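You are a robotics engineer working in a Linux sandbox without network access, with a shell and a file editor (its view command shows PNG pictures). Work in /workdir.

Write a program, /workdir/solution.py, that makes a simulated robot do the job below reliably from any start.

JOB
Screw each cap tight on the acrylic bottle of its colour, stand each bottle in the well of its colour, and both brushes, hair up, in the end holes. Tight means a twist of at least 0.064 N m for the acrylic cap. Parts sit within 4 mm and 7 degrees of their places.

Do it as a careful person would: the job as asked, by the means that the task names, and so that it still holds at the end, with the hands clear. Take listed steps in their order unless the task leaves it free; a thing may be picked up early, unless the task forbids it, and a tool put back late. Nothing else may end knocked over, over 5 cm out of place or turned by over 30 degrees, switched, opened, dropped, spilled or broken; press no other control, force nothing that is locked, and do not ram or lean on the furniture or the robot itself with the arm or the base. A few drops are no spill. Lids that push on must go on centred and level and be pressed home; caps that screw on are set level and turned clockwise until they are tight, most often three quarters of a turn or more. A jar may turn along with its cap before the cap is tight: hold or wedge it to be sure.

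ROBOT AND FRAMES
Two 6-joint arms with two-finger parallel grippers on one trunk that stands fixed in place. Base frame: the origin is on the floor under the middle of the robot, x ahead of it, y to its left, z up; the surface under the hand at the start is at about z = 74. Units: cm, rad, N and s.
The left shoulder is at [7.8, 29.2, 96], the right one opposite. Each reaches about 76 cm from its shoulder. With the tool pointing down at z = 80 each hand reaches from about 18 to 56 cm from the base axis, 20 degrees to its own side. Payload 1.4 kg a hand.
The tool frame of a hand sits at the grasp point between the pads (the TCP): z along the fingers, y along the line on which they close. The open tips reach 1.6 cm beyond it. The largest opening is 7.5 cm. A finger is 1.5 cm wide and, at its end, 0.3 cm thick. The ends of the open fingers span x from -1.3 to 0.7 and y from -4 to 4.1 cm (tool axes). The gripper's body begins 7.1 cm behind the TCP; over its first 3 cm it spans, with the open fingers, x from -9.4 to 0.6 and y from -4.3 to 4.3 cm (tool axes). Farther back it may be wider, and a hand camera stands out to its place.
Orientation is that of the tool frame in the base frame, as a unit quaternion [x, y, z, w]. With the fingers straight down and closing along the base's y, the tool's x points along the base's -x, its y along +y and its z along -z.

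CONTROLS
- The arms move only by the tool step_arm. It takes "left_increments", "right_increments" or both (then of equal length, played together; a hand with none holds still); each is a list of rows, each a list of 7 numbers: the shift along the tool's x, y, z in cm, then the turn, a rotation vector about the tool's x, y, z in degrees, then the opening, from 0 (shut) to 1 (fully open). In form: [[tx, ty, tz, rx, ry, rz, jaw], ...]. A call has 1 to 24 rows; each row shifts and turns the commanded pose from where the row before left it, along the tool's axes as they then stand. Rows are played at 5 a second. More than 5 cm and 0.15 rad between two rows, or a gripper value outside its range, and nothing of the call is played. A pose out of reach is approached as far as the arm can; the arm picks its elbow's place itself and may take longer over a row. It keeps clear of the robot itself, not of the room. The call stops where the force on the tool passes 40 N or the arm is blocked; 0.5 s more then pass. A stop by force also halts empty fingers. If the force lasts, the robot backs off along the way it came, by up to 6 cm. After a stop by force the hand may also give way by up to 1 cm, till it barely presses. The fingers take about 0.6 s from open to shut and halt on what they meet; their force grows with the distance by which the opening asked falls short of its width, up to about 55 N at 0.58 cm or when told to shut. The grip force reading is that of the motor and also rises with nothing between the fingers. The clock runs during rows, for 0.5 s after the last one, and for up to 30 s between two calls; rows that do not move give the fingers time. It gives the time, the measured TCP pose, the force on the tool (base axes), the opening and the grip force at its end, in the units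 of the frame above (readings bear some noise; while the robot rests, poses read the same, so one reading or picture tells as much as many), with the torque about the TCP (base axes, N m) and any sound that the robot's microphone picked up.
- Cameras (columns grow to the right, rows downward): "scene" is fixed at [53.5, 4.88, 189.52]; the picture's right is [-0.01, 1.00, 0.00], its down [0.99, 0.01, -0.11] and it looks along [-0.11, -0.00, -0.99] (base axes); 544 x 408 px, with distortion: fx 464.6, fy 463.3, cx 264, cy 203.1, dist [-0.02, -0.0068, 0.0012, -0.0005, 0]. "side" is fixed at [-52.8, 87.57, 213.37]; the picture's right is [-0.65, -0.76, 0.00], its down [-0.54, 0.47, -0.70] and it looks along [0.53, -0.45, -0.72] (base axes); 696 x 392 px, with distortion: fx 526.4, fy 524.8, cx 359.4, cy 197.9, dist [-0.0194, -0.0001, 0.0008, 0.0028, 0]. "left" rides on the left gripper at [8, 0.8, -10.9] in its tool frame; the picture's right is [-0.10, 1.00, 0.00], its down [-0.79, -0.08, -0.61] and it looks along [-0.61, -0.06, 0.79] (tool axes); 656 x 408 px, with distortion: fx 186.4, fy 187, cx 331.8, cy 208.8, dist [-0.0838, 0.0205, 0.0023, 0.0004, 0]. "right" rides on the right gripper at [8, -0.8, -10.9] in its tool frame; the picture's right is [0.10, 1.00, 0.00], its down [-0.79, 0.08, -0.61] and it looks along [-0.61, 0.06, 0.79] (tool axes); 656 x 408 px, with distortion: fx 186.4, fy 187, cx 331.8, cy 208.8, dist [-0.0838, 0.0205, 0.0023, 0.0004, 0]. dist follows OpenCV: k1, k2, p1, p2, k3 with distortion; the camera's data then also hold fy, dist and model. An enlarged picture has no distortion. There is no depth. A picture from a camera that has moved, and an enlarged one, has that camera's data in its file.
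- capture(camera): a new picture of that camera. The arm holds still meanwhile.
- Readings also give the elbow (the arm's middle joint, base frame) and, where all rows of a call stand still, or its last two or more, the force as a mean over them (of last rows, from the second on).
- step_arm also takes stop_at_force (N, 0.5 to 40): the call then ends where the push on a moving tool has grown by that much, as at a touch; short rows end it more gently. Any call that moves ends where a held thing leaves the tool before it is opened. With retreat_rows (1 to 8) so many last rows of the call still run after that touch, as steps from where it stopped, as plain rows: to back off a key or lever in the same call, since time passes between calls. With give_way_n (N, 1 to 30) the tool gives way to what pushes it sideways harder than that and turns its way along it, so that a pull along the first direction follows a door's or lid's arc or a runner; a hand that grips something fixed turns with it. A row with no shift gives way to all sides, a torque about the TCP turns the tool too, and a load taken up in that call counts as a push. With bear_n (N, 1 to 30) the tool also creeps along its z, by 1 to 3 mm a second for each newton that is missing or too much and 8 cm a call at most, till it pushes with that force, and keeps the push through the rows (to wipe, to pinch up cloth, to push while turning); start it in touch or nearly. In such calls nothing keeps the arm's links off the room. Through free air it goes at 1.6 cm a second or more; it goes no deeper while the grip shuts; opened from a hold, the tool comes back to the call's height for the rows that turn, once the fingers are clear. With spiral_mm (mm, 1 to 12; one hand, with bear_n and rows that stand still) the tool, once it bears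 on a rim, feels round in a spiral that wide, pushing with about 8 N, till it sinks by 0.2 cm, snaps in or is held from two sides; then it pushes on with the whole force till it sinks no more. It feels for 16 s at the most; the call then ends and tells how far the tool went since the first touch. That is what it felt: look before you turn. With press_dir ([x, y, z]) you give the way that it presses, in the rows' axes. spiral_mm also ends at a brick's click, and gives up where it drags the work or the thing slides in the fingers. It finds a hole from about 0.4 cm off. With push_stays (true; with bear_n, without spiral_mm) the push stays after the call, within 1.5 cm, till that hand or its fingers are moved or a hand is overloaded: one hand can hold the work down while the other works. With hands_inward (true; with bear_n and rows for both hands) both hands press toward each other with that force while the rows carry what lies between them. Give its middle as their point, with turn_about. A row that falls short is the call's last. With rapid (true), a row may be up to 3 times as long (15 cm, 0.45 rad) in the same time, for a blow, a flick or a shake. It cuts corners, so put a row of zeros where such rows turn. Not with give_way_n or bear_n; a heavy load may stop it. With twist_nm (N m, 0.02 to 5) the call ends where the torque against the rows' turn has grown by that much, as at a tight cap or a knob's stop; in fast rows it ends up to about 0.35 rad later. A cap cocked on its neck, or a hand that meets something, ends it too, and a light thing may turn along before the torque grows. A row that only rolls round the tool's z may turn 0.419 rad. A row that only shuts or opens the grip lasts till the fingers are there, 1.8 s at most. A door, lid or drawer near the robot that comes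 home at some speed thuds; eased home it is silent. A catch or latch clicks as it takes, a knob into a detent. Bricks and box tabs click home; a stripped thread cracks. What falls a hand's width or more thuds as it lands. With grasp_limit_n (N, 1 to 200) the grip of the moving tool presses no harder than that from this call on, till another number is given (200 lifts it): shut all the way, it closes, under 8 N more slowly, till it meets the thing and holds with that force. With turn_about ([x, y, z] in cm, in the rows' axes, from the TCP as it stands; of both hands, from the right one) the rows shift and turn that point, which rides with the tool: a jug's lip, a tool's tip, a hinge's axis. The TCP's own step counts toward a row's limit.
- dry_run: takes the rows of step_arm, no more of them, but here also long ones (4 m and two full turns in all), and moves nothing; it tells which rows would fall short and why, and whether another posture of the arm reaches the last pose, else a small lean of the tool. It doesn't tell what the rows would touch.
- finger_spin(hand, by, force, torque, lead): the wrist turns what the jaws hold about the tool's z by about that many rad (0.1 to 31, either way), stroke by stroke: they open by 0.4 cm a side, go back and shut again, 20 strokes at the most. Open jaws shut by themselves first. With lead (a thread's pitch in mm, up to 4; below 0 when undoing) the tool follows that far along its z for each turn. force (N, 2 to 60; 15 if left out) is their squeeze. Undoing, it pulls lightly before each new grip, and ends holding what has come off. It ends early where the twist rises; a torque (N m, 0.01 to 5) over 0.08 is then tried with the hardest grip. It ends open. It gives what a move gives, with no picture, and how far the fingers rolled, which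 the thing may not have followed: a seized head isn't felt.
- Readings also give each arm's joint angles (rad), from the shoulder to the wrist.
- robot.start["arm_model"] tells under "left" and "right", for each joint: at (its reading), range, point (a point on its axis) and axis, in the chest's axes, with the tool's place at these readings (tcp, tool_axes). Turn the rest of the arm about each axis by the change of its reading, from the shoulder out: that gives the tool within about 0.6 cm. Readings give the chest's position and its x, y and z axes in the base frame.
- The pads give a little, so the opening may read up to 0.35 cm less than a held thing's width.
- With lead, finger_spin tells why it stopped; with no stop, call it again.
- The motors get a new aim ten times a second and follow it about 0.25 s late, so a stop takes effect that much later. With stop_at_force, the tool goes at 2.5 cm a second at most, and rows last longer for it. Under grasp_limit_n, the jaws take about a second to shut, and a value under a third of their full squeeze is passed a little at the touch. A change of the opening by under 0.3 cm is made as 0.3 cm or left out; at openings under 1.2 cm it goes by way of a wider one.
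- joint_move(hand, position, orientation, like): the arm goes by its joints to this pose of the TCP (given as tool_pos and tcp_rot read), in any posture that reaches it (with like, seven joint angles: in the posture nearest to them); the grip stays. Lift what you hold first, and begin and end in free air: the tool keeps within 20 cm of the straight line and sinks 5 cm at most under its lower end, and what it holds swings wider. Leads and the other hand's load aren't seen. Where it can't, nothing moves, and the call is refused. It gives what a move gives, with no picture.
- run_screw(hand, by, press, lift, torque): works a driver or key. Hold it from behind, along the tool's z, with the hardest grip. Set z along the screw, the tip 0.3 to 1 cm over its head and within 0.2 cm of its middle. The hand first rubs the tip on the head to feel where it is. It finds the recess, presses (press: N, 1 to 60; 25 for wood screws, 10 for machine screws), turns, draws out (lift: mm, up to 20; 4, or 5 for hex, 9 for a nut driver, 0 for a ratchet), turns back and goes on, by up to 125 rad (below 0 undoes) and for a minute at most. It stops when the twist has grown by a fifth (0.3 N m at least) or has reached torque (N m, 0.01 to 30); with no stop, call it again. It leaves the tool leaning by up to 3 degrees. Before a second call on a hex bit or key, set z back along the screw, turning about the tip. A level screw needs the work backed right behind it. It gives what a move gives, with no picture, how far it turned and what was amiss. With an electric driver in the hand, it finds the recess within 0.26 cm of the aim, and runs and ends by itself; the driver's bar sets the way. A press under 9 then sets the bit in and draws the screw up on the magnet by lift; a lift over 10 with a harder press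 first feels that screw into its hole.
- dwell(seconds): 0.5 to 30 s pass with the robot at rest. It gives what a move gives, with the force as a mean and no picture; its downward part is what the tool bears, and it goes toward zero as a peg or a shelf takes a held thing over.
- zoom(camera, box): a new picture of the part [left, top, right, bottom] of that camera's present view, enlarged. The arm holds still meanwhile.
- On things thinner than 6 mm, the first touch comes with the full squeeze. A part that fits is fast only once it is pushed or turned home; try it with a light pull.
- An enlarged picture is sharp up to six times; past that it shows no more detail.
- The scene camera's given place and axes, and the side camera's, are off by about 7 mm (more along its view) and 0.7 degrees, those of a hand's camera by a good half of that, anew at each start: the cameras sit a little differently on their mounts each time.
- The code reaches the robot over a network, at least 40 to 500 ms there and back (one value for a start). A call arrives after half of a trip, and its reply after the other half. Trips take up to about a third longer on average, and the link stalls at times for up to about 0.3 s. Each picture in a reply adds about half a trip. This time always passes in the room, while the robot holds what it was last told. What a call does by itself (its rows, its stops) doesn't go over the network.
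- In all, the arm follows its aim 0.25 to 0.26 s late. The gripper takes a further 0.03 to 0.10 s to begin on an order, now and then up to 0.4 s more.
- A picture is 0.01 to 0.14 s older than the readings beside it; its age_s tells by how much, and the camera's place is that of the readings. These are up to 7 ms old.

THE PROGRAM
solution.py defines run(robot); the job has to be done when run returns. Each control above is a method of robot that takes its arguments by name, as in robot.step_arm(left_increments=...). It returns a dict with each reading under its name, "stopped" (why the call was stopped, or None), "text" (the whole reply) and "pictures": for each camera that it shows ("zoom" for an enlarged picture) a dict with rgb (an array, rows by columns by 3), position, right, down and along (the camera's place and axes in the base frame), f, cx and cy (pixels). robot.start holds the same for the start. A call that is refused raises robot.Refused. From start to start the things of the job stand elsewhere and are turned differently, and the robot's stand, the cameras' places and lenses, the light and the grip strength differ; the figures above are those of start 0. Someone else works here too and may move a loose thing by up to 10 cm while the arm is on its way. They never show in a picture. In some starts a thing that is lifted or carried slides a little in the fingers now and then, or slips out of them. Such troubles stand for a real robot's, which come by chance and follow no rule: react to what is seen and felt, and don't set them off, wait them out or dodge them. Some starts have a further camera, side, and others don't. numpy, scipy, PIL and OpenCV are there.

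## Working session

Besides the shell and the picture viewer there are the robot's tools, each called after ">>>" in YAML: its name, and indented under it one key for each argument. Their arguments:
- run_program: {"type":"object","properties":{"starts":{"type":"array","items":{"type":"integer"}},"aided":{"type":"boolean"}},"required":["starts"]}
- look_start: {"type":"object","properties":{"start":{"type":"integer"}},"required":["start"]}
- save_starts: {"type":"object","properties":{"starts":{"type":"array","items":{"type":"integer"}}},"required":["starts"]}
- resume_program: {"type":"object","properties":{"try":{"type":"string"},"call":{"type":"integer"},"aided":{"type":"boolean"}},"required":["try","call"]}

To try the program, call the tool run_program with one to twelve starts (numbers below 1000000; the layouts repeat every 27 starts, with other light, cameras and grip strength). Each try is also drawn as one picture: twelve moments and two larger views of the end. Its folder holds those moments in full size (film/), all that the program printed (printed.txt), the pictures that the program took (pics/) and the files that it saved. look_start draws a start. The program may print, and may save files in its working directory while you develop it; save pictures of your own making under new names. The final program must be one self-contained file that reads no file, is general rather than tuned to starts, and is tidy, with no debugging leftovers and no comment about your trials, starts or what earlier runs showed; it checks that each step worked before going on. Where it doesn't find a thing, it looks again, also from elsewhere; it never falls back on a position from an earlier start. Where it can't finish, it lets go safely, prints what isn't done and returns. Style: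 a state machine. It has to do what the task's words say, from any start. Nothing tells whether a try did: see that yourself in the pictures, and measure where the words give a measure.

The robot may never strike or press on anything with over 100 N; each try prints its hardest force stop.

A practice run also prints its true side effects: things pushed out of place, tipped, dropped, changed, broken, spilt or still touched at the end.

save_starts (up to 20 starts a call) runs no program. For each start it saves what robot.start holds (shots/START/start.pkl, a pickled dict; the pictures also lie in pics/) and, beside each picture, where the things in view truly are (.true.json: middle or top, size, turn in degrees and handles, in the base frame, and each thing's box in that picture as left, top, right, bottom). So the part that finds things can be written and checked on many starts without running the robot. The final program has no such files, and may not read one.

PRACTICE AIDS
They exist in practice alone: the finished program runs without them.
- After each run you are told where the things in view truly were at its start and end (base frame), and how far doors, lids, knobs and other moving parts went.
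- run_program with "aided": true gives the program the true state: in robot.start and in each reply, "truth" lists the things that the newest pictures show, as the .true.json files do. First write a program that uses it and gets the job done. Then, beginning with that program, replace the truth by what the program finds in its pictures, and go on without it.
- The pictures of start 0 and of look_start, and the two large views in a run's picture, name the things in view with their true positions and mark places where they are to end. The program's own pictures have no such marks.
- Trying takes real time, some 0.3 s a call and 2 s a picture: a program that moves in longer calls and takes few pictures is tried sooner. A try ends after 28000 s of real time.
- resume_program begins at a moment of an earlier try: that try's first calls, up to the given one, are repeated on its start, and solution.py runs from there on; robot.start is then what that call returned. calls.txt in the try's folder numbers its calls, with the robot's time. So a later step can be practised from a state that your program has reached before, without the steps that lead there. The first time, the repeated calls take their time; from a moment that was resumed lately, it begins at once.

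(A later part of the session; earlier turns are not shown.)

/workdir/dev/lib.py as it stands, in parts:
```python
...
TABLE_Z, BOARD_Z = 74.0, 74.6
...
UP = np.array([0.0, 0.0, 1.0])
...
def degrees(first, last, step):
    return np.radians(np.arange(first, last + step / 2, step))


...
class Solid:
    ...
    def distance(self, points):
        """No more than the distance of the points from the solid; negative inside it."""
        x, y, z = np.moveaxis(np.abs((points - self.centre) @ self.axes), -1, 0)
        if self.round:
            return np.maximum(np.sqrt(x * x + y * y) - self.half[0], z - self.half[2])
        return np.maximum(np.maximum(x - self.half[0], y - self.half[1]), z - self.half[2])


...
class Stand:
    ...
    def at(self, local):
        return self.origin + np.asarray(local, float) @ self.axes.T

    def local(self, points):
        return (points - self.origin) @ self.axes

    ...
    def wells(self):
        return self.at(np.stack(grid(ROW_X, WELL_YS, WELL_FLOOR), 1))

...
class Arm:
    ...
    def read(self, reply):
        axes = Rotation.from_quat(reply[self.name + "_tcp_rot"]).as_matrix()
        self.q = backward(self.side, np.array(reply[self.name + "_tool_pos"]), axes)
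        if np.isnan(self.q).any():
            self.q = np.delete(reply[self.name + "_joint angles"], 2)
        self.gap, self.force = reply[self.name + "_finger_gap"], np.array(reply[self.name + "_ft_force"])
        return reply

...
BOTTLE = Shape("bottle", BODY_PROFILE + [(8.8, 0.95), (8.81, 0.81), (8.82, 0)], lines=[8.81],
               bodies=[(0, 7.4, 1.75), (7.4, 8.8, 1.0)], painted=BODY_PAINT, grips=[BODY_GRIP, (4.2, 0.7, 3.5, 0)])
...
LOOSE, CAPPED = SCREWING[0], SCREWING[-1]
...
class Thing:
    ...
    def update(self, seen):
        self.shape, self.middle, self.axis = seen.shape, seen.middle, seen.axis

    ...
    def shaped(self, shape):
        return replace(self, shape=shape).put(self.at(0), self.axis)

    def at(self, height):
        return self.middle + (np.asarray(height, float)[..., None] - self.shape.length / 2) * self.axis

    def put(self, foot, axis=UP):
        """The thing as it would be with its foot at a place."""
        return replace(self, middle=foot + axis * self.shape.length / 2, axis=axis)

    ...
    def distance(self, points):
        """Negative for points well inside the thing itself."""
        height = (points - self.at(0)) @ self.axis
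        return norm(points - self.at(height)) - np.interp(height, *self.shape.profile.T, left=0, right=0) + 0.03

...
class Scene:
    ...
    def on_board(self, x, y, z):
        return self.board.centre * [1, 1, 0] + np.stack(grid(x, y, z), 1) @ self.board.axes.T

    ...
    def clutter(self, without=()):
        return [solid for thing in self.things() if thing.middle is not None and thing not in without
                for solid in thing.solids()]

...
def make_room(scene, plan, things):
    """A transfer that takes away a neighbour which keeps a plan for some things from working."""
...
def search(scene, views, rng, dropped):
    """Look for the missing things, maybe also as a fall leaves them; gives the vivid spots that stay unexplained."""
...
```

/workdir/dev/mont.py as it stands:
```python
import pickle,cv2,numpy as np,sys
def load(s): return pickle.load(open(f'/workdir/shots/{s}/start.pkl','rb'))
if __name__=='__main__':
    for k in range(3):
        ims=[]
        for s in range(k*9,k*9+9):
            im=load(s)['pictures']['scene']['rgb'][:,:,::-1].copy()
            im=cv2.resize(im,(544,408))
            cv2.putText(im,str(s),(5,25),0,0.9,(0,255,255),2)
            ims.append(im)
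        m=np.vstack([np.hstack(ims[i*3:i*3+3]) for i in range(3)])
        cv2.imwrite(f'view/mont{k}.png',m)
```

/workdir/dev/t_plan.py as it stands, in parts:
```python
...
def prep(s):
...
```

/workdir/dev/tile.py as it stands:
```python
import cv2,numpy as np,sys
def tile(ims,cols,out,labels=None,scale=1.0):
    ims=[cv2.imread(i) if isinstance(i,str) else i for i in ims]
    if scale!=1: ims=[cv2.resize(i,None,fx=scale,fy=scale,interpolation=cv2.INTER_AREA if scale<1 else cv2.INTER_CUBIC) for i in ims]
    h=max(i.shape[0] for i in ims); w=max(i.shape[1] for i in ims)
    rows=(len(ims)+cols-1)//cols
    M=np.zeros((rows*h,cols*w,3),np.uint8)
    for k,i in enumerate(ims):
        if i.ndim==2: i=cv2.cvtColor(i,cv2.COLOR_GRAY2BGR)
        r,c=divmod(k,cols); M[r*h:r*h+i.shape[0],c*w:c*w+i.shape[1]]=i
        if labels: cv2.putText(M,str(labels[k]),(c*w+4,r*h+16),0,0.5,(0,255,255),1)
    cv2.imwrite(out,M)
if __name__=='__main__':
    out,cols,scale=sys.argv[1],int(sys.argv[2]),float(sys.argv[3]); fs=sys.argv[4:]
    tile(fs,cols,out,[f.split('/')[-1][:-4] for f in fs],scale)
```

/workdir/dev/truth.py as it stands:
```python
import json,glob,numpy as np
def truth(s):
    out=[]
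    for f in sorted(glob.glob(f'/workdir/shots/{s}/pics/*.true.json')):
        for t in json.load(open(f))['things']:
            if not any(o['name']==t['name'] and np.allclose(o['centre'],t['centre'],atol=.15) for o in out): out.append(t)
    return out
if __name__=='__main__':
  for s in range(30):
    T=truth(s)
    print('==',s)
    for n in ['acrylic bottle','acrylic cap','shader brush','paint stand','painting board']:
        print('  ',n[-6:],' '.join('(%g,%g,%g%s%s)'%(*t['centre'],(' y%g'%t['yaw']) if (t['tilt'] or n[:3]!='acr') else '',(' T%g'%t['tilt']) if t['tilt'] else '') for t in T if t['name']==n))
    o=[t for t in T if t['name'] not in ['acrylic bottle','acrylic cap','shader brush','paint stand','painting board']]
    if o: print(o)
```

```bash
cd /workdir && cat dev/ld.py; cat dev/t_rec.py | head -30; grep -l "left the tool" runs/*/log.txt | wc -l; for f in $(grep -l "left the tool" runs/*/log.txt | tail -24); do echo "== $f"; grep -n "^PICK\|left the tool; the commanded pose is now the measured one\]" $f | grep -B1 "left the tool" | cut -c1-150; done
```

```text
import os; os.environ["OPENBLAS_NUM_THREADS"]="1"
import sys,pickle; sys.path.insert(0,'/workdir/dev')
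import lib,__main__
from lib import *
lib._S1,lib._S2=SCREWING[1:3]
lib.Arm.shift=np.zeros(3); lib.Scene.lost=[]
from tile import tile
np.set_printoptions(precision=2,suppress=True,linewidth=200)
def unpickle(f):
    class Up(pickle.Unpickler):
        def find_class(s,m,n): return getattr(lib,n) if hasattr(lib,n) and not m.startswith('numpy') else super().find_class(m,n)
        def persistent_load(s,p): return None if p=='robot' else lib.State[p[6:]] if p[:6]=='state:' else getattr(lib,p[4:])
    return Up(open(f,"rb")).load()
import json,glob
def pic(f):
    j=json.load(open(f[:-4]+'.json')); j['rgb']=cv2.imread(f)[:,:,::-1].copy(); return j
from mont import load
from truth import truth
class FakeRobot:
    def __init__(s,st): s.start=st
def axis_of(t):
    y,k=np.radians(t['yaw']),np.radians(t['tilt']); return about(2,y)@about(0,k)@UP
def true_scene(s,T=None):
    T=T or truth(s); r=FakeRobot(load(s%27 if s>39 else s)); arms=[Arm(r,h) for h in('left','right')]; sc=Scene(arms)
    S=[t for t in T if t['name']=='paint stand'][0]; sc.stand=Stand(*S['centre'][:2],np.radians(S['yaw']+90)); sc.lay_board()
    for name,L in (('acrylic bottle',sc.bottles[::-1]),('acrylic cap',sc.caps[::-1]),('shader brush',sc.brushes)):
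        for t,th in zip([t for t in T if t['name']==name],L): th.middle=np.array(t['centre'],float); th.axis=axis_of(t)
    return sc
def draw(v,pts,col=(0,255,0),im=None,use=None):
    im=v.rgb[:,:,::-1].copy() if im is None else im
    px=v.project(pts)
    for p in (px if use is None else px[use]): cv2.circle(im,tuple(np.clip(p,-1e4,1e4).round().astype(int)),1,col,-1)
    return im
def survey(s):
    """recorded survey of start s, and the true things in its frame"""
    D=unpickle(f'/workdir/dev/survey{s}.pkl'); st=D['stand']
    for v in D['over']+D['sweep']+D['cal'][0]+D['cal'][1]:
        if v.hidden is not None: v.hidden=v.hidden.astype(np.uint8)
    sc=true_scene(s); R=st.axes@sc.stand.axes.T
    for c in sc.caps:
        if c.tilt()>0.05:
            l=(c.middle-sc.board.centre)@sc.board.axes
            out=sc.board.axes@([np.sign(l[0]),0,0] if BOARD_HALF[0]-abs(l[0])<BOARD_HALF[1]-abs(l[1]) else [0,np.sign(l[1]),0])
            t=c.tilt(); c.axis=np.cos(t)*UP+np.sin(t)*out
    for t in sc.things(): t.middle=st.at(sc.stand.local(t.middle)); t.axis=R@t.axis
    sc.stand=st; sc.lay_board()
    D['true']=sc; return D
SURVEYS=[0,2,4,6,8,11,16,24,26,28]
import sys; sys.path.insert(0,'/workdir/dev')
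from ld import *
def finger_mask(view):
    (tcp,axes),gap=view.hand
    mask=np.zeros(view.rgb.shape[:2],np.uint8)
    finger=np.array([(x,gap/2+y,z+0.05) for z,back,thick in FINGER for x in (back-0.1,FINGER_FRONT+0.1) for y in (-0.05,thick+0.15)])
    palm=np.stack(grid([-9.6,0.8],[-6,6],[-5.6,-8]),1)
    for part in (finger,finger*[1,-1,1],palm):
        cv2.fillConvexPoly(mask,cv2.convexHull(np.clip(view.project(tcp+part@axes.T),-2e4,2e4).astype(np.int32)),1)
    return mask.astype(np.float32)
_IDX={}
def picfile(run,v):
    if run not in _IDX: _IDX[run]=[(f[:-5]+'.png',json.load(open(f))) for f in sorted(glob.glob('/workdir/runs/%s/pics/*_zoom.json'%run))]
    return min(_IDX[run],key=lambda e:norm(e[1]['position']-v.stated_place)+10*norm(e[1]['along']-v.stated_axes[:,2])+abs(e[1]['f']-v.focal[0])+abs(e[1]['cx']-v.centre[0])+abs(e[1]['cy']-v.centre[1]))[0]
def hydrate(run,v):
    v.rgb=cv2.imread(picfile(run,v))[:,:,::-1].copy(); v.hidden=finger_mask(v) if hasattr(v,'hand') else None
    return v
def records(run): return unpickle('/workdir/runs/%s/rec.pkl'%run)
def show(v,th,solids=(),size=420,dots=True):
    p,t,u=th.shape.outline(th.middle,th.axis,v.place); u=u&in_sight(p,v.place,[th]); p=p+label_shifts(th,v); px,n=project_edges(v,p,t)
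    u=u&v.shows(px,4)&in_sight(p,v.place,solids); off,found=nearest_edges(v.softened,px,n,2.5)
    allp=v.project(p); c=(allp.min(0)+allp.max(0))/2; r=np.ptp(allp,axis=0).max()*.58
    M=np.array([[size/2/r,0,size/2-c[0]*size/2/r],[0,size/2/r,size/2-c[1]*size/2/r]])
    out=cv2.warpAffine(np.clip(v.rgb[:,:,::-1]*1.3,0,255).astype(np.uint8),M,(size,size),flags=cv2.INTER_CUBIC)
    if dots:
      for x,ok in zip(px[u],(found&(np.abs(off)<1.3))[u]): cv2.circle(out,tuple((M@np.append(x,1)).round().astype(int).clip(-999,999)),1 if ok else 2,(0,255,0) if ok else (0,0,255),-1)
    return out
if __name__=='__main__':
    run=sys.argv[1]; R=records(run); ims=[];labs=[]
    for c in map(int,sys.argv[2:]):
15
== runs/020_start5/log.txt
22:PICK call 79 t 158 cpu 18 the bottle of well 1 left cost 1.64 lean 15 held -15 from [56.56 17.89 79.  ] -> [40.45 21.13 74.6 ] 
27:   [call 94 step_arm stopped: stopped in row 5 (left hand): the held thing left the tool; the commanded pose is now the measured one]
--
182:PICK call 284 t 517 cpu 39 the bottle of well 1 right cost 3.21 lean 35 held -35 from [39.17 21.34 79.53] -> [ 48.58 -17.65  75.2 ] 
190:   [call 304 step_arm stopped: stopped in row 13 (right hand): the held thing left the tool; the commanded pose is now the measured one]
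== runs/020_start9/log.txt
136:PICK call 274 t 579 cpu 87 the bottle of well 4 left cost 12.25 lean 20 held 20 from [24.11 25.55 79.  ] -> [34.78 30.93 74.6 ] 
141:   [call 287 step_arm stopped: stopped in row 5 (left hand): the held thing left the tool; the commanded pose is now the measured one]
== runs/026_start18/log.txt
761:PICK call 1069 t 2026 cpu 219 the bottle of well 2 right cost 4.72 lean 25 held -25 from [33.81 15.61 79.53] -> [ 52.12 -12.29  75.2 ] 
766:   [call 1079 step_arm stopped: stopped in row 5 (right hand): the held thing left the tool; the commanded pose is now the measured one]
--
889:PICK call 1262 t 2343 cpu 242 the bottle of well 5 right cost 6.41 lean 25 held -25 from [ 37.56 -22.49  79.55] -> [38.06 11.07 74.6 ] 
894:   [call 1273 step_arm stopped: stopped in row 5 (right hand): the held thing left the tool; the commanded pose is now the measured one]
== runs/029_start30/log.txt
508:PICK call 744 t 1470 cpu 78 the bottle of well 5 left cost 2.87 lean 50 held -50 from [64.01  0.73 79.03] -> [ 40.1  -18.09  74.6 ] 
513:   [call 755 step_arm stopped: stopped in row 7 (left hand): the held thing left the tool; the commanded pose is now the measured one]
--
707:PICK call 1006 t 1966 cpu 116 the bottle of well 1 right cost 3.10 lean 20 held -20 from [ 39.95 -10.15  79.71] -> [54.   -6.77 75.2 ] 
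712:   [call 1017 step_arm stopped: stopped in row 10 (right hand): the held thing left the tool; the commanded pose is now the measured one]
== runs/029_start37/log.txt
612:PICK call 820 t 1412 cpu 90 the bottle of well 3 right cost 3.53 lean 0 held 0 from [ 44.03 -23.07  79.47] -> [30.68 -8.44 74.6 ] 
617:   [call 831 step_arm stopped: stopped in row 4 (right hand): the held thing left the tool; the commanded pose is now the measured one]
== runs/029_start53/log.txt
22:PICK call 90 t 213 cpu 22 the bottle of well 1 right cost 1.83 lean 30 held -30 from [ 61.77 -11.49  78.98] -> [ 33.89 -34.69  74.6 ] 
28:   [call 106 step_arm stopped: stopped in row 4 (right hand): the held thing left the tool; the commanded pose is now the measured one]
== runs/030_start60/log.txt
845:PICK call 1197 t 2200 cpu 217 the bottle of well 5 left cost 1.47 lean 1 held 0 from [26.1  26.43 79.54] -> [38.12 19.33 75.2 ] 
850:   [call 1205 step_arm stopped: stopped in row 4 (left hand): the held thing left the tool; the commanded pose is now the measured one]
866:PICK call 1243 t 2264 cpu 228 the bottle of well 5 left cost 1.62 lean 6 held -5 from [27.89 26.39 79.48] -> [38.12 19.33 75.2 ] 
871:   [call 1255 step_arm stopped: stopped in row 6 (left hand): the held thing left the tool; the commanded pose is now the measured one]
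== runs/030_start78/log.txt
738:PICK call 935 t 1607 cpu 129 the bottle of well 4 left cost 1.60 lean 0 held 0 from [27.52 32.15 79.45] -> [42.83  2.64 75.2 ] 
743:   [call 948 step_arm stopped: stopped in row 5 (left hand): the held thing left the tool; the commanded pose is now the measured one]
== runs/030_start80/log.txt
733:PICK call 929 t 1889 cpu 127 the bottle of well 5 right cost 3.10 lean 20 held -20 from [ 45.19 -28.29  79.52] -> [56.3  -6.94 75.2 ] 
738:   [call 939 step_arm stopped: stopped in row 10 (right hand): the held thing left the tool; the commanded pose is now the measured one]
== runs/031_start50/log.txt
109:PICK call 192 t 362 cpu 33 the bottle of well 2 right cost 1.55 lean 20 held -20 from [48.26 -3.21 78.98] -> [ 31.72 -38.15  74.6 ] 
114:   [call 202 step_arm stopped: stopped in row 6 (right hand): the held thing left the tool; the commanded pose is now the measured one]
== runs/033_start201/log.txt
540:PICK call 736 t 1370 cpu 72 the bottle of well 5 right cost 2.52 lean 45 held -45 from [ 66.27 -15.03  79.  ] -> [ 48.75 -27.97  74.6 ] 
545:   [call 751 step_arm stopped: stopped in row 8 (right hand): the held thing left the tool; the commanded pose is now the measured one]
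== runs/034_start297/log.txt
776:PICK call 1045 t 2150 cpu 106 the bottle of well 4 left cost 1.54 lean 0 held 0 from [35.31 20.15 79.51] -> [49.28  7.66 75.2 ] 
781:   [call 1056 step_arm stopped: stopped in row 5 (left hand): the held thing left the tool; the commanded pose is now the measured one]
== runs/034_start315/log.txt
894:PICK call 1115 t 1780 cpu 112 the bottle of well 5 left cost 4.86 lean 25 held -25 from [36.72 10.01 79.62] -> [51.07  3.23 75.2 ] 
900:   [call 1132 step_arm stopped: stopped in row 10 (left hand): the held thing left the tool; the commanded pose is now the measured one]
== runs/034_start318/log.txt
707:PICK call 900 t 1622 cpu 83 the bottle of well 5 right cost 3.09 lean 16 held -15 from [ 45.31 -28.15  79.45] -> [27.41 14.47 74.6 ] 
712:   [call 911 step_arm stopped: stopped in row 4 (right hand): the held thing left the tool; the commanded pose is now the measured one]
== runs/037_start456/log.txt
214:PICK call 320 t 604 cpu 42 the bottle of well 4 left cost 1.51 lean 5 held -5 from [28.59 35.04 79.57] -> [43.18  4.   75.2 ] 
219:   [call 330 step_arm stopped: stopped in row 10 (left hand): the held thing left the tool; the commanded pose is now the measured one]
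```

```bash
cd /workdir && for f in $(grep -l "left the tool" runs/*/log.txt | tail -24); do echo "== $f"; python3 - $f <<'P'
import sys,re
L=open(sys.argv[1]).read().split('\n')
for i,l in enumerate(L):
    if 'left the tool' in l and l.strip().startswith('[call'):
        p=next(x for x in L[i::-1] if x.startswith('PICK')); w=re.search(r'the bottle of well \d',p).group(0)
        s=next((x for x in L[i:] if x.strip().startswith(w)),None)
        print('  ',re.search(r'from.*',p).group(0),'=>',s and re.sub(r'\s+',' ',s)[22:150])
P
done
```

```text
== runs/020_start5/log.txt
   from [56.56 17.89 79.  ] -> [40.45 21.13 74.6 ]  => 8.82 (array([57.5 , 17.73, 79.04]), 'err [ 0.04 -0.05 0.02] tilt 0.1/0')
   from [56.56 17.89 79.  ] -> [40.45 21.13 74.6 ]  => 8.82 (array([57.5 , 17.73, 79.04]), 'err [ 0.04 -0.05 0.02] tilt 0.1/0')
   from [39.17 21.34 79.53] -> [ 48.58 -17.65  75.2 ]  => 9.850000000000001 (array([ 39.36, -24.79, 76.32]), 'err [ 0.04 -0.06 -0.08] tilt 90.1/90')
   from [39.17 21.34 79.53] -> [ 48.58 -17.65  75.2 ]  => 9.850000000000001 (array([ 39.36, -24.79, 76.32]), 'err [ 0.04 -0.06 -0.08] tilt 90.1/90')
== runs/020_start9/log.txt
   from [24.11 25.55 79.  ] -> [34.78 30.93 74.6 ]  => 8.82 (array([31.16, 23.82, 76.38]), 'err [ 0.04 0.02 -0.02] tilt 90.0/90')
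   from [24.11 25.55 79.  ] -> [34.78 30.93 74.6 ]  => 8.82 (array([31.16, 23.82, 76.38]), 'err [ 0.04 0.02 -0.02] tilt 90.0/90')
== runs/026_start18/log.txt
   from [33.81 15.61 79.53] -> [ 52.12 -12.29  75.2 ]  => 9.850000000000001 (array([33.85, 16.72, 79.51]), 'err [-0. 0.06 -0.02] tilt 0.6/0')
   from [33.81 15.61 79.53] -> [ 52.12 -12.29  75.2 ]  => 9.850000000000001 (array([33.85, 16.72, 79.51]), 'err [-0. 0.06 -0.02] tilt 0.6/0')
   from [ 37.56 -22.49  79.55] -> [38.06 11.07 74.6 ]  => 9.850000000000001 (array([ 38.85, -22.62, 79.57]), 'err [-0. 0.01 0.04] tilt 0.3/0')
   from [ 37.56 -22.49  79.55] -> [38.06 11.07 74.6 ]  => 9.850000000000001 (array([ 38.85, -22.62, 79.57]), 'err [-0. 0.01 0.04] tilt 0.3/0')
== runs/029_start30/log.txt
   from [64.01  0.73 79.03] -> [ 40.1  -18.09  74.6 ]  => 8.82 (array([64.51, 1.18, 79.01]), 'err [0.07 0.06 0. ] tilt 0.3/0')
   from [64.01  0.73 79.03] -> [ 40.1  -18.09  74.6 ]  => 8.82 (array([64.51, 1.18, 79.01]), 'err [0.07 0.06 0. ] tilt 0.3/0')
   from [ 39.95 -10.15  79.71] -> [54.   -6.77 75.2 ]  => 9.850000000000001 (array([44.97, -2.45, 76.38]), 'err [ 0. -0.03 0.08] tilt 89.9/90')
   from [ 39.95 -10.15  79.71] -> [54.   -6.77 75.2 ]  => 9.850000000000001 (array([44.97, -2.45, 76.38]), 'err [ 0. -0.03 0.08] tilt 89.9/90')
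== runs/029_start37/log.txt
   from [ 44.03 -23.07  79.47] -> [30.68 -8.44 74.6 ]  => 9.850000000000001 (array([ 44.88, -22.83, 79.56]), 'err [-0.06 -0.05 0.03] tilt 0.3/0')
   from [ 44.03 -23.07  79.47] -> [30.68 -8.44 74.6 ]  => 9.850000000000001 (array([ 44.88, -22.83, 79.56]), 'err [-0.06 -0.05 0.03] tilt 0.3/0')
== runs/029_start53/log.txt
   from [ 61.77 -11.49  78.98] -> [ 33.89 -34.69  74.6 ]  => 8.82 (array([ 62.59, -11.11, 78.95]), 'err [ 0.03 -0.06 -0.06] tilt 0.5/0')
   from [ 61.77 -11.49  78.98] -> [ 33.89 -34.69  74.6 ]  => 8.82 (array([ 62.59, -11.11, 78.95]), 'err [ 0.03 -0.06 -0.06] tilt 0.5/0')
== runs/030_start60/log.txt
   from [26.1  26.43 79.54] -> [38.12 19.33 75.2 ]  => 9.850000000000001 (array([27.89, 26.39, 79.48]), 'err [ 0.08 -0.13 -0.05] tilt 0.7/0')
   from [26.1  26.43 79.54] -> [38.12 19.33 75.2 ]  => 9.850000000000001 (array([27.89, 26.39, 79.48]), 'err [ 0.08 -0.13 -0.05] tilt 0.7/0')
   from [27.89 26.39 79.48] -> [38.12 19.33 75.2 ]  => 9.850000000000001 (array([28.97, 26.68, 79.48]), 'err [ 0.16 -0.05 -0.04] tilt 0.6/0')
   from [27.89 26.39 79.48] -> [38.12 19.33 75.2 ]  => 9.850000000000001 (array([28.97, 26.68, 79.48]), 'err [ 0.16 -0.05 -0.04] tilt 0.6/0')
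== runs/030_start78/log.txt
   from [27.52 32.15 79.45] -> [42.83  2.64 75.2 ]  => 9.850000000000001 (array([29.15, 32.78, 79.49]), 'err [-0.07 0. -0.04] tilt 0.5/0')
   from [27.52 32.15 79.45] -> [42.83  2.64 75.2 ]  => 9.850000000000001 (array([29.15, 32.78, 79.49]), 'err [-0.07 0. -0.04] tilt 0.5/0')
== runs/030_start80/log.txt
   from [ 45.19 -28.29  79.52] -> [56.3  -6.94 75.2 ]  => 9.850000000000001 (array([ 51.94, -20.81, 79.48]), 'err [ 0.1 0.04 -0.04] tilt 0.4/0')
   from [ 45.19 -28.29  79.52] -> [56.3  -6.94 75.2 ]  => 9.850000000000001 (array([ 51.94, -20.81, 79.48]), 'err [ 0.1 0.04 -0.04] tilt 0.4/0')
== runs/031_start50/log.txt
   from [48.26 -3.21 78.98] -> [ 31.72 -38.15  74.6 ]  => 8.82 (array([48.63, -2.55, 79.01]), 'err [-0.02 0.01 -0. ] tilt 0.3/0')
   from [48.26 -3.21 78.98] -> [ 31.72 -38.15  74.6 ]  => 8.82 (array([48.63, -2.55, 79.01]), 'err [-0.02 0.01 -0. ] tilt 0.3/0')
== runs/033_start201/log.txt
   from [ 66.27 -15.03  79.  ] -> [ 48.75 -27.97  74.6 ]  => 8.82 (array([ 64.58, -20.57, 76.48]), 'err [-0.12 0.02 0.08] tilt 89.3/90')
   from [ 66.27 -15.03  79.  ] -> [ 48.75 -27.97  74.6 ]  => 8.82 (array([ 64.58, -20.57, 76.48]), 'err [-0.12 0.02 0.08] tilt 89.3/90')
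== runs/034_start297/log.txt
   from [35.31 20.15 79.51] -> [49.28  7.66 75.2 ]  => 9.850000000000001 (array([41.03, 23.93, 76.34]), 'err [-0.02 0.09 0.04] tilt 89.8/90')
   from [35.31 20.15 79.51] -> [49.28  7.66 75.2 ]  => 9.850000000000001 (array([41.03, 23.93, 76.34]), 'err [-0.02 0.09 0.04] tilt 89.8/90')
== runs/034_start315/log.txt
   from [36.72 10.01 79.62] -> [51.07  3.23 75.2 ]  => 9.850000000000001 (array([44.92, 5.3 , 79.45]), 'err [-0.12 0.08 -0.07] tilt 0.9/0')
   from [36.72 10.01 79.62] -> [51.07  3.23 75.2 ]  => 9.850000000000001 (array([44.92, 5.3 , 79.45]), 'err [-0.12 0.08 -0.07] tilt 0.9/0')
== runs/034_start318/log.txt
   from [ 45.31 -28.15  79.45] -> [27.41 14.47 74.6 ]  => 9.850000000000001 (array([ 46.27, -27.76, 79.51]), 'err [ 0.02 0.1 -0.02] tilt 0.2/0')
   from [ 45.31 -28.15  79.45] -> [27.41 14.47 74.6 ]  => 9.850000000000001 (array([ 46.27, -27.76, 79.51]), 'err [ 0.02 0.1 -0.02] tilt 0.2/0')
== runs/037_start456/log.txt
   from [28.59 35.04 79.57] -> [43.18  4.   75.2 ]  => 9.850000000000001 (array([42.5 , 24.48, 76.29]), 'err [-0.03 -0. -0.02] tilt 89.6/90')
   from [28.59 35.04 79.57] -> [43.18  4.   75.2 ]  => 9.850000000000001 (array([42.5 , 24.48, 76.29]), 'err [-0.03 -0. -0.02] tilt 89.6/90')
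```

```bash
cd /workdir && cat > dev/t_lying.py <<'P'
import sys,time; sys.path.insert(0,'/workdir/dev')
from t_plan import *
lib.make_room=_mr
def case(seed):
    """a late scene with one bottle that has fallen over and rolled until it meets something"""
    rng=np.random.default_rng(seed); sc=prep(seed%27); st=sc.stand
    for b,c in zip(sc.bottles,sc.caps):
        b.update(b.shaped(CAPPED).put(st.wells()[b.paint])); c.middle=None
    b=sc.bottles[rng.integers(5)]; b.middle=None
    for o in sc.bottles:
        if o is not b and rng.random()<.5: o.failures=99; o.middle=None
    if rng.random()<.3:
        b.shape=BOTTLE; sc.caps[b.paint].update(sc.caps[b.paint].put(sc.on_board(-6,30*rng.choice([-1,1]),BOARD_Z)[0]))
    solids=st.solids()+sc.rests+sc.clutter([b])
    def gap(t):
        h=np.linspace(0.2,t.shape.length-.2,25); return min((s.distance(t.at(h))-np.interp(h,*t.shape.profile.T)).min() for s in solids)
    while True:
        a=rng.uniform(0,2*np.pi) if rng.random()<.5 else st.yaw+np.pi/2*rng.choice([-1,1])+rng.normal(0,.1)
        t=replace(b,middle=st.at([rng.uniform(-18,9),rng.uniform(-24,24),1.75]),axis=np.array([np.cos(a),np.sin(a),0]))
        if gap(t)<0.05: continue
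        way=np.cross(t.axis,UP)*rng.choice([-1,1])
        for k in range(160):
            u=replace(t,middle=t.middle+.05*way)
            if gap(u)<0: break
            t=u
        else: continue
        b.update(t); return sc,b
def plan(sc,b):
    p,c=(toward_home,[b]) if b.shape is CAPPED else (toward_capping,(b,sc.caps[b.paint]))
    return p(sc,*c) or make_room(sc,p,c)
def where(sc,b):
    return '%s at %s dir %.0f (world %s)'%('capped' if b.shape is CAPPED else 'open',sc.stand.local(b.middle)[:2],np.degrees(np.arctan2(*(b.axis@sc.stand.axes)[1::-1])),b.middle[:2])
if __name__=='__main__':
    bad=[]
    for s in range(int(sys.argv[1]),int(sys.argv[2])):
        sc,b=case(s); t0=time.time(); t=plan(sc,b)
        print(s,where(sc,b),'NONE' if t is None else 'ok %.1f%s'%(t.cost,'' if t.thing is b else ' room'),'%.0fs'%(time.time()-t0),flush=True)
P
(timeout 500 python3 dev/t_lying.py 0 60 > /tmp/ly0.txt 2>&1 &) ; timeout 500 python3 dev/t_lying.py 60 120 > /tmp/ly1.txt 2>&1; sleep 5; cat /tmp/ly0.txt /tmp/ly1.txt | grep -c ok; cat /tmp/ly0.txt /tmp/ly1.txt | grep -v " ok "
```

```text
0
Traceback (most recent call last):
  File "/workdir/dev/t_lying.py", line 3, in <module>
    lib.make_room=_mr
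                  ^^^
NameError: name '_mr' is not defined. Did you mean: 'mr'?
Traceback (most recent call last):
  File "/workdir/dev/t_lying.py", line 3, in <module>
    lib.make_room=_mr
                  ^^^
NameError: name '_mr' is not defined. Did you mean: 'mr'?
```

```bash
cd /workdir && sed -i 's/^lib.make_room=_mr/lib.make_room=make_room/' dev/t_lying.py; (timeout 500 python3 dev/t_lying.py 0 60 > /tmp/ly0.txt 2>&1 &) ; timeout 500 python3 dev/t_lying.py 60 120 > /tmp/ly1.txt 2>&1; sleep 10; cat /tmp/ly0.txt /tmp/ly1.txt | grep -c ok; cat /tmp/ly0.txt /tmp/ly1.txt | grep -v " ok "
```

```text
76
3 capped at [ 4.98 -9.68] dir 90 (world [57.58 -6.68]) NONE 0s
4 capped at [4.98 2.1 ] dir 91 (world [47.58 10.1 ]) NONE 0s
7 capped at [5.25 7.76] dir -86 (world [52.85  5.76]) NONE 0s
10 open at [ 5.09 15.49] dir -87 (world [52.69 23.49]) NONE 0s
12 open at [-4.99 -2.2 ] dir -89 (world [52.61  0.8 ]) NONE 0s
14 capped at [-5.19  3.49] dir 93 (world [47.41 -3.51]) NONE 0s
21 capped at [  6.82 -12.89] dir -118 (world [ 49.42 -14.89]) NONE 0s
23 capped at [ 5.   -0.11] dir 90 (world [ 47.6  -12.11]) NONE 0s
26 capped at [ 5.13 11.16] dir -96 (world [57.92 -9.63]) NONE 0s
31 open at [ 6.77 -8.67] dir 64 (world [49.37 -0.67]) NONE 0s
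33 capped at [5.12 2.18] dir -96 (world [42.72 10.18]) NONE 0s
35 open at [ 3.78 19.24] dir -33 (world [56.38 27.24]) NONE 0s
38 open at [ -5.03 -13.5 ] dir -89 (world [ 52.57 -15.5 ]) NONE 0s
39 capped at [ 5.03 -1.82] dir -89 (world [62.63  1.18]) NONE 0s
45 capped at [-5.27  8.34] dir 94 (world [47.33  1.34]) NONE 0s
46 open at [-5.02 -0.77] dir 89 (world [47.58  2.23]) NONE 0s
50 capped at [ -4.98 -18.07] dir 89 (world [ 37.62 -30.07]) NONE 0s
52 capped at [-5.14  6.99] dir -84 (world [37.46  9.99]) NONE 0s
55 capped at [-5.32  4.44] dir 94 (world [42.28  7.44]) NONE 0s
60 capped at [ 5.09 -6.47] dir 95 (world [42.69  1.53]) NONE 0s
61 capped at [  4.99 -10.95] dir 90 (world [ 52.59 -12.95]) NONE 0s
64 open at [7.98 6.08] dir -43 (world [55.58 14.08]) NONE 0s
65 capped at [  5.03 -16.33] dir 93 (world [ 62.63 -18.33]) NONE 0s
66 capped at [5.11 7.81] dir 96 (world [62.71 10.81]) NONE 0s
69 capped at [ -5.26 -10.24] dir 94 (world [ 42.34 -17.24]) NONE 0s
73 open at [-5.23 15.25] dir -82 (world [47.37 18.25]) NONE 0s
74 capped at [ 4.96 13.38] dir -91 (world [57.56 11.38]) NONE 0s
75 capped at [-5.06 -1.74] dir -86 (world [37.54 -3.74]) NONE 0s
76 capped at [-17.18 -11.27] dir 1 (world [ 30.42 -13.27]) NONE 32s
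81 capped at [ 5.09 -8.27] dir -88 (world [52.69 -5.27]) NONE 0s
85 capped at [ 5.3 -5.2] dir 86 (world [47.9  2.8]) NONE 0s
86 capped at [-5.04 -7.55] dir 91 (world [ 42.56 -14.55]) NONE 0s
88 open at [ -5.13 -17.96] dir 113 (world [ 42.47 -19.96]) NONE 0s
89 capped at [ -9.38 -11.2 ] dir 78 (world [43.22 -3.2 ]) NONE 7s
92 capped at [ 6.37 12.82] dir -72 (world [63.97 10.82]) NONE 0s
94 open at [5.05 0.11] dir -93 (world [57.65 -1.89]) NONE 0s
100 capped at [5.12 4.01] dir 96 (world [57.72  7.01]) NONE 0s
104 capped at [  5.26 -18.46] dir -166 (world [ 47.86 -30.46]) NONE 0s
105 open at [ 5.  -7.5] dir -89 (world [47.6 -9.5]) NONE 0s
107 open at [ -4.95 -18.94] dir -87 (world [ 29.5  -23.79]) NONE 0s
109 open at [-3.22 18.62] dir -179 (world [44.38 21.62]) NONE 0s
110 capped at [ 5.06 13.41] dir -89 (world [52.66 16.41]) NONE 0s
111 open at [-5.12 -5.06] dir 85 (world [47.48 -2.06]) NONE 0s
115 open at [5.07 7.51] dir -94 (world [52.67  5.51]) NONE 0s
```

```bash
cd /workdir && cat parts/00_head* && grep -n "^def \|^class " parts/10_geometry* && sed -n '/^def grid/,/^$/p;/^def degrees/,/^$/p;/^def tool_axes/,/^$/p;/^def from_vector/,/^$/p;/^def turn_onto/,/^$/p;/^def across/,/^$/p;/^def joint_room/,/^$/p' parts/10_geometry* && sed -n '/^class Solid/,/^def /p' parts/10_geometry*; cat dev/ed.py
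```

```text
"""Screws five caps onto their paint bottles, and puts the bottles and two brushes into the stand.

The stand, whose shape is known, serves as the landmark for all cameras and for calibrating the arms. Things are
found by fitting their outlines and colours to pictures, and are measured anew before and after each step. One hand
works while the other one, parked at the side, watches. `Job`, at the end of the file, is the state machine.

Lengths are in cm, angles in rad and forces in N; places are in the base frame unless said otherwise.
"""
from contextlib import contextmanager, suppress
from dataclasses import dataclass, replace
from enum import Enum
from functools import cached_property
from itertools import chain

import cv2
import numpy as np
from scipy.optimize import least_squares
from scipy.spatial.transform import Rotation

TABLE_Z, BOARD_Z = 74.0, 74.6


class Trouble(Exception):
    """A step did not go as planned."""

7:def unit(v):
12:def dot(a, b):
16:def norm(v):
20:def apply(rotation, v):
24:def inverse(rotation):
28:def about(axis, angle):
39:def from_vector(v):
43:def to_vector(rotation):
47:def angle_between(a, b):
51:def turn_onto(a, b):
56:def across(axis):
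62:def tool_axes(heading, lean):
67:def grid(*ranges):
72:def cube(centre, half):
76:def degrees(first, last, step):
81:class Solid:
106:def arm_root(side):
110:def forward(side, q):
123:def backward(side, tcp, axes):
142:def joint_room(q):
def from_vector(v):
    return Rotation.from_rotvec(v).as_matrix()

def turn_onto(a, b):
    """The shortest rotation that takes direction a to direction b."""
    return from_vector(unit(np.cross(a, b)) * angle_between(a, b)[..., None])

def across(axis):
    """Two unit vectors at right angles to an axis and to each other."""
    first = unit(np.cross(axis, np.where(np.abs(axis[..., 2:]) > 0.9, [1.0, 0, 0], UP)))
    return first, np.cross(axis, first)

def tool_axes(heading, lean):
    """Tool axes with level jaws, leaning from straight down toward a heading."""
    return about(2, heading) @ about(1, -np.asarray(lean, float)) @ TOOL_DOWN

def grid(*ranges):
    """All combinations of the given values, one array for each range."""
    return [a.ravel() for a in np.meshgrid(*ranges, indexing="ij")]

def degrees(first, last, step):
    return np.radians(np.arange(first, last + step / 2, step))

def joint_room(q):
    """How far the nearest joint is from its end; negative where a pose can't be reached."""
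    return np.nan_to_num(np.minimum(q - JOINT_LOW, JOINT_HIGH - q).min(-1), nan=-1.0)

class Solid:
    """A box, or a cylinder about its third axis, with half its sizes."""
    centre: np.ndarray
    axes: np.ndarray
    half: np.ndarray
    round: bool = False

    def distance(self, points):
        """No more than the distance of the points from the solid; negative inside it."""
        x, y, z = np.moveaxis(np.abs((points - self.centre) @ self.axes), -1, 0)
        if self.round:
            return np.maximum(np.sqrt(x * x + y * y) - self.half[0], z - self.half[2])
        return np.maximum(np.maximum(x - self.half[0], y - self.half[1]), z - self.half[2])


# -------------------------------------------------------------- kinematics

JOINT_LOW = np.array([-2.583, -1.536, 0.60, -1.536, 0.25, -2.059])
JOINT_HIGH = np.array([3.019, 2.059, 3.054, 1.536, 2.89, 2.059])
SHOULDER_OUT, UPPER_ARM, WRIST_LINK = 2.0, 26.4, 7.4
FOREARM = np.array([24.5, 0.0, 6.0])
ELBOW_STRAIGHT = np.arctan2(FOREARM[2], FOREARM[0])
WRIST_TO_TCP = np.array([4.4, 0.0, 16.63])


def arm_root(side):
import glob
def _f(f):
    if f.startswith('/'): return f
    g=glob.glob('/workdir/parts/%s*.py'%f); return g[0] if g else '/workdir/'+f
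def sub(f,a,b,n=1):
    f=_f(f); s=open(f).read(); assert s.count(a)>=1,(f,a); assert n==0 or s.count(a)==1,('ambiguous',f,a); open(f,'w').write(s.replace(a,b))
def between(f,a,b,new):
    f=_f(f); s=open(f).read(); i=s.index(a); j=len(s) if b is None else s.index(b,i); open(f,'w').write(s[:i]+new+s[j:])
```

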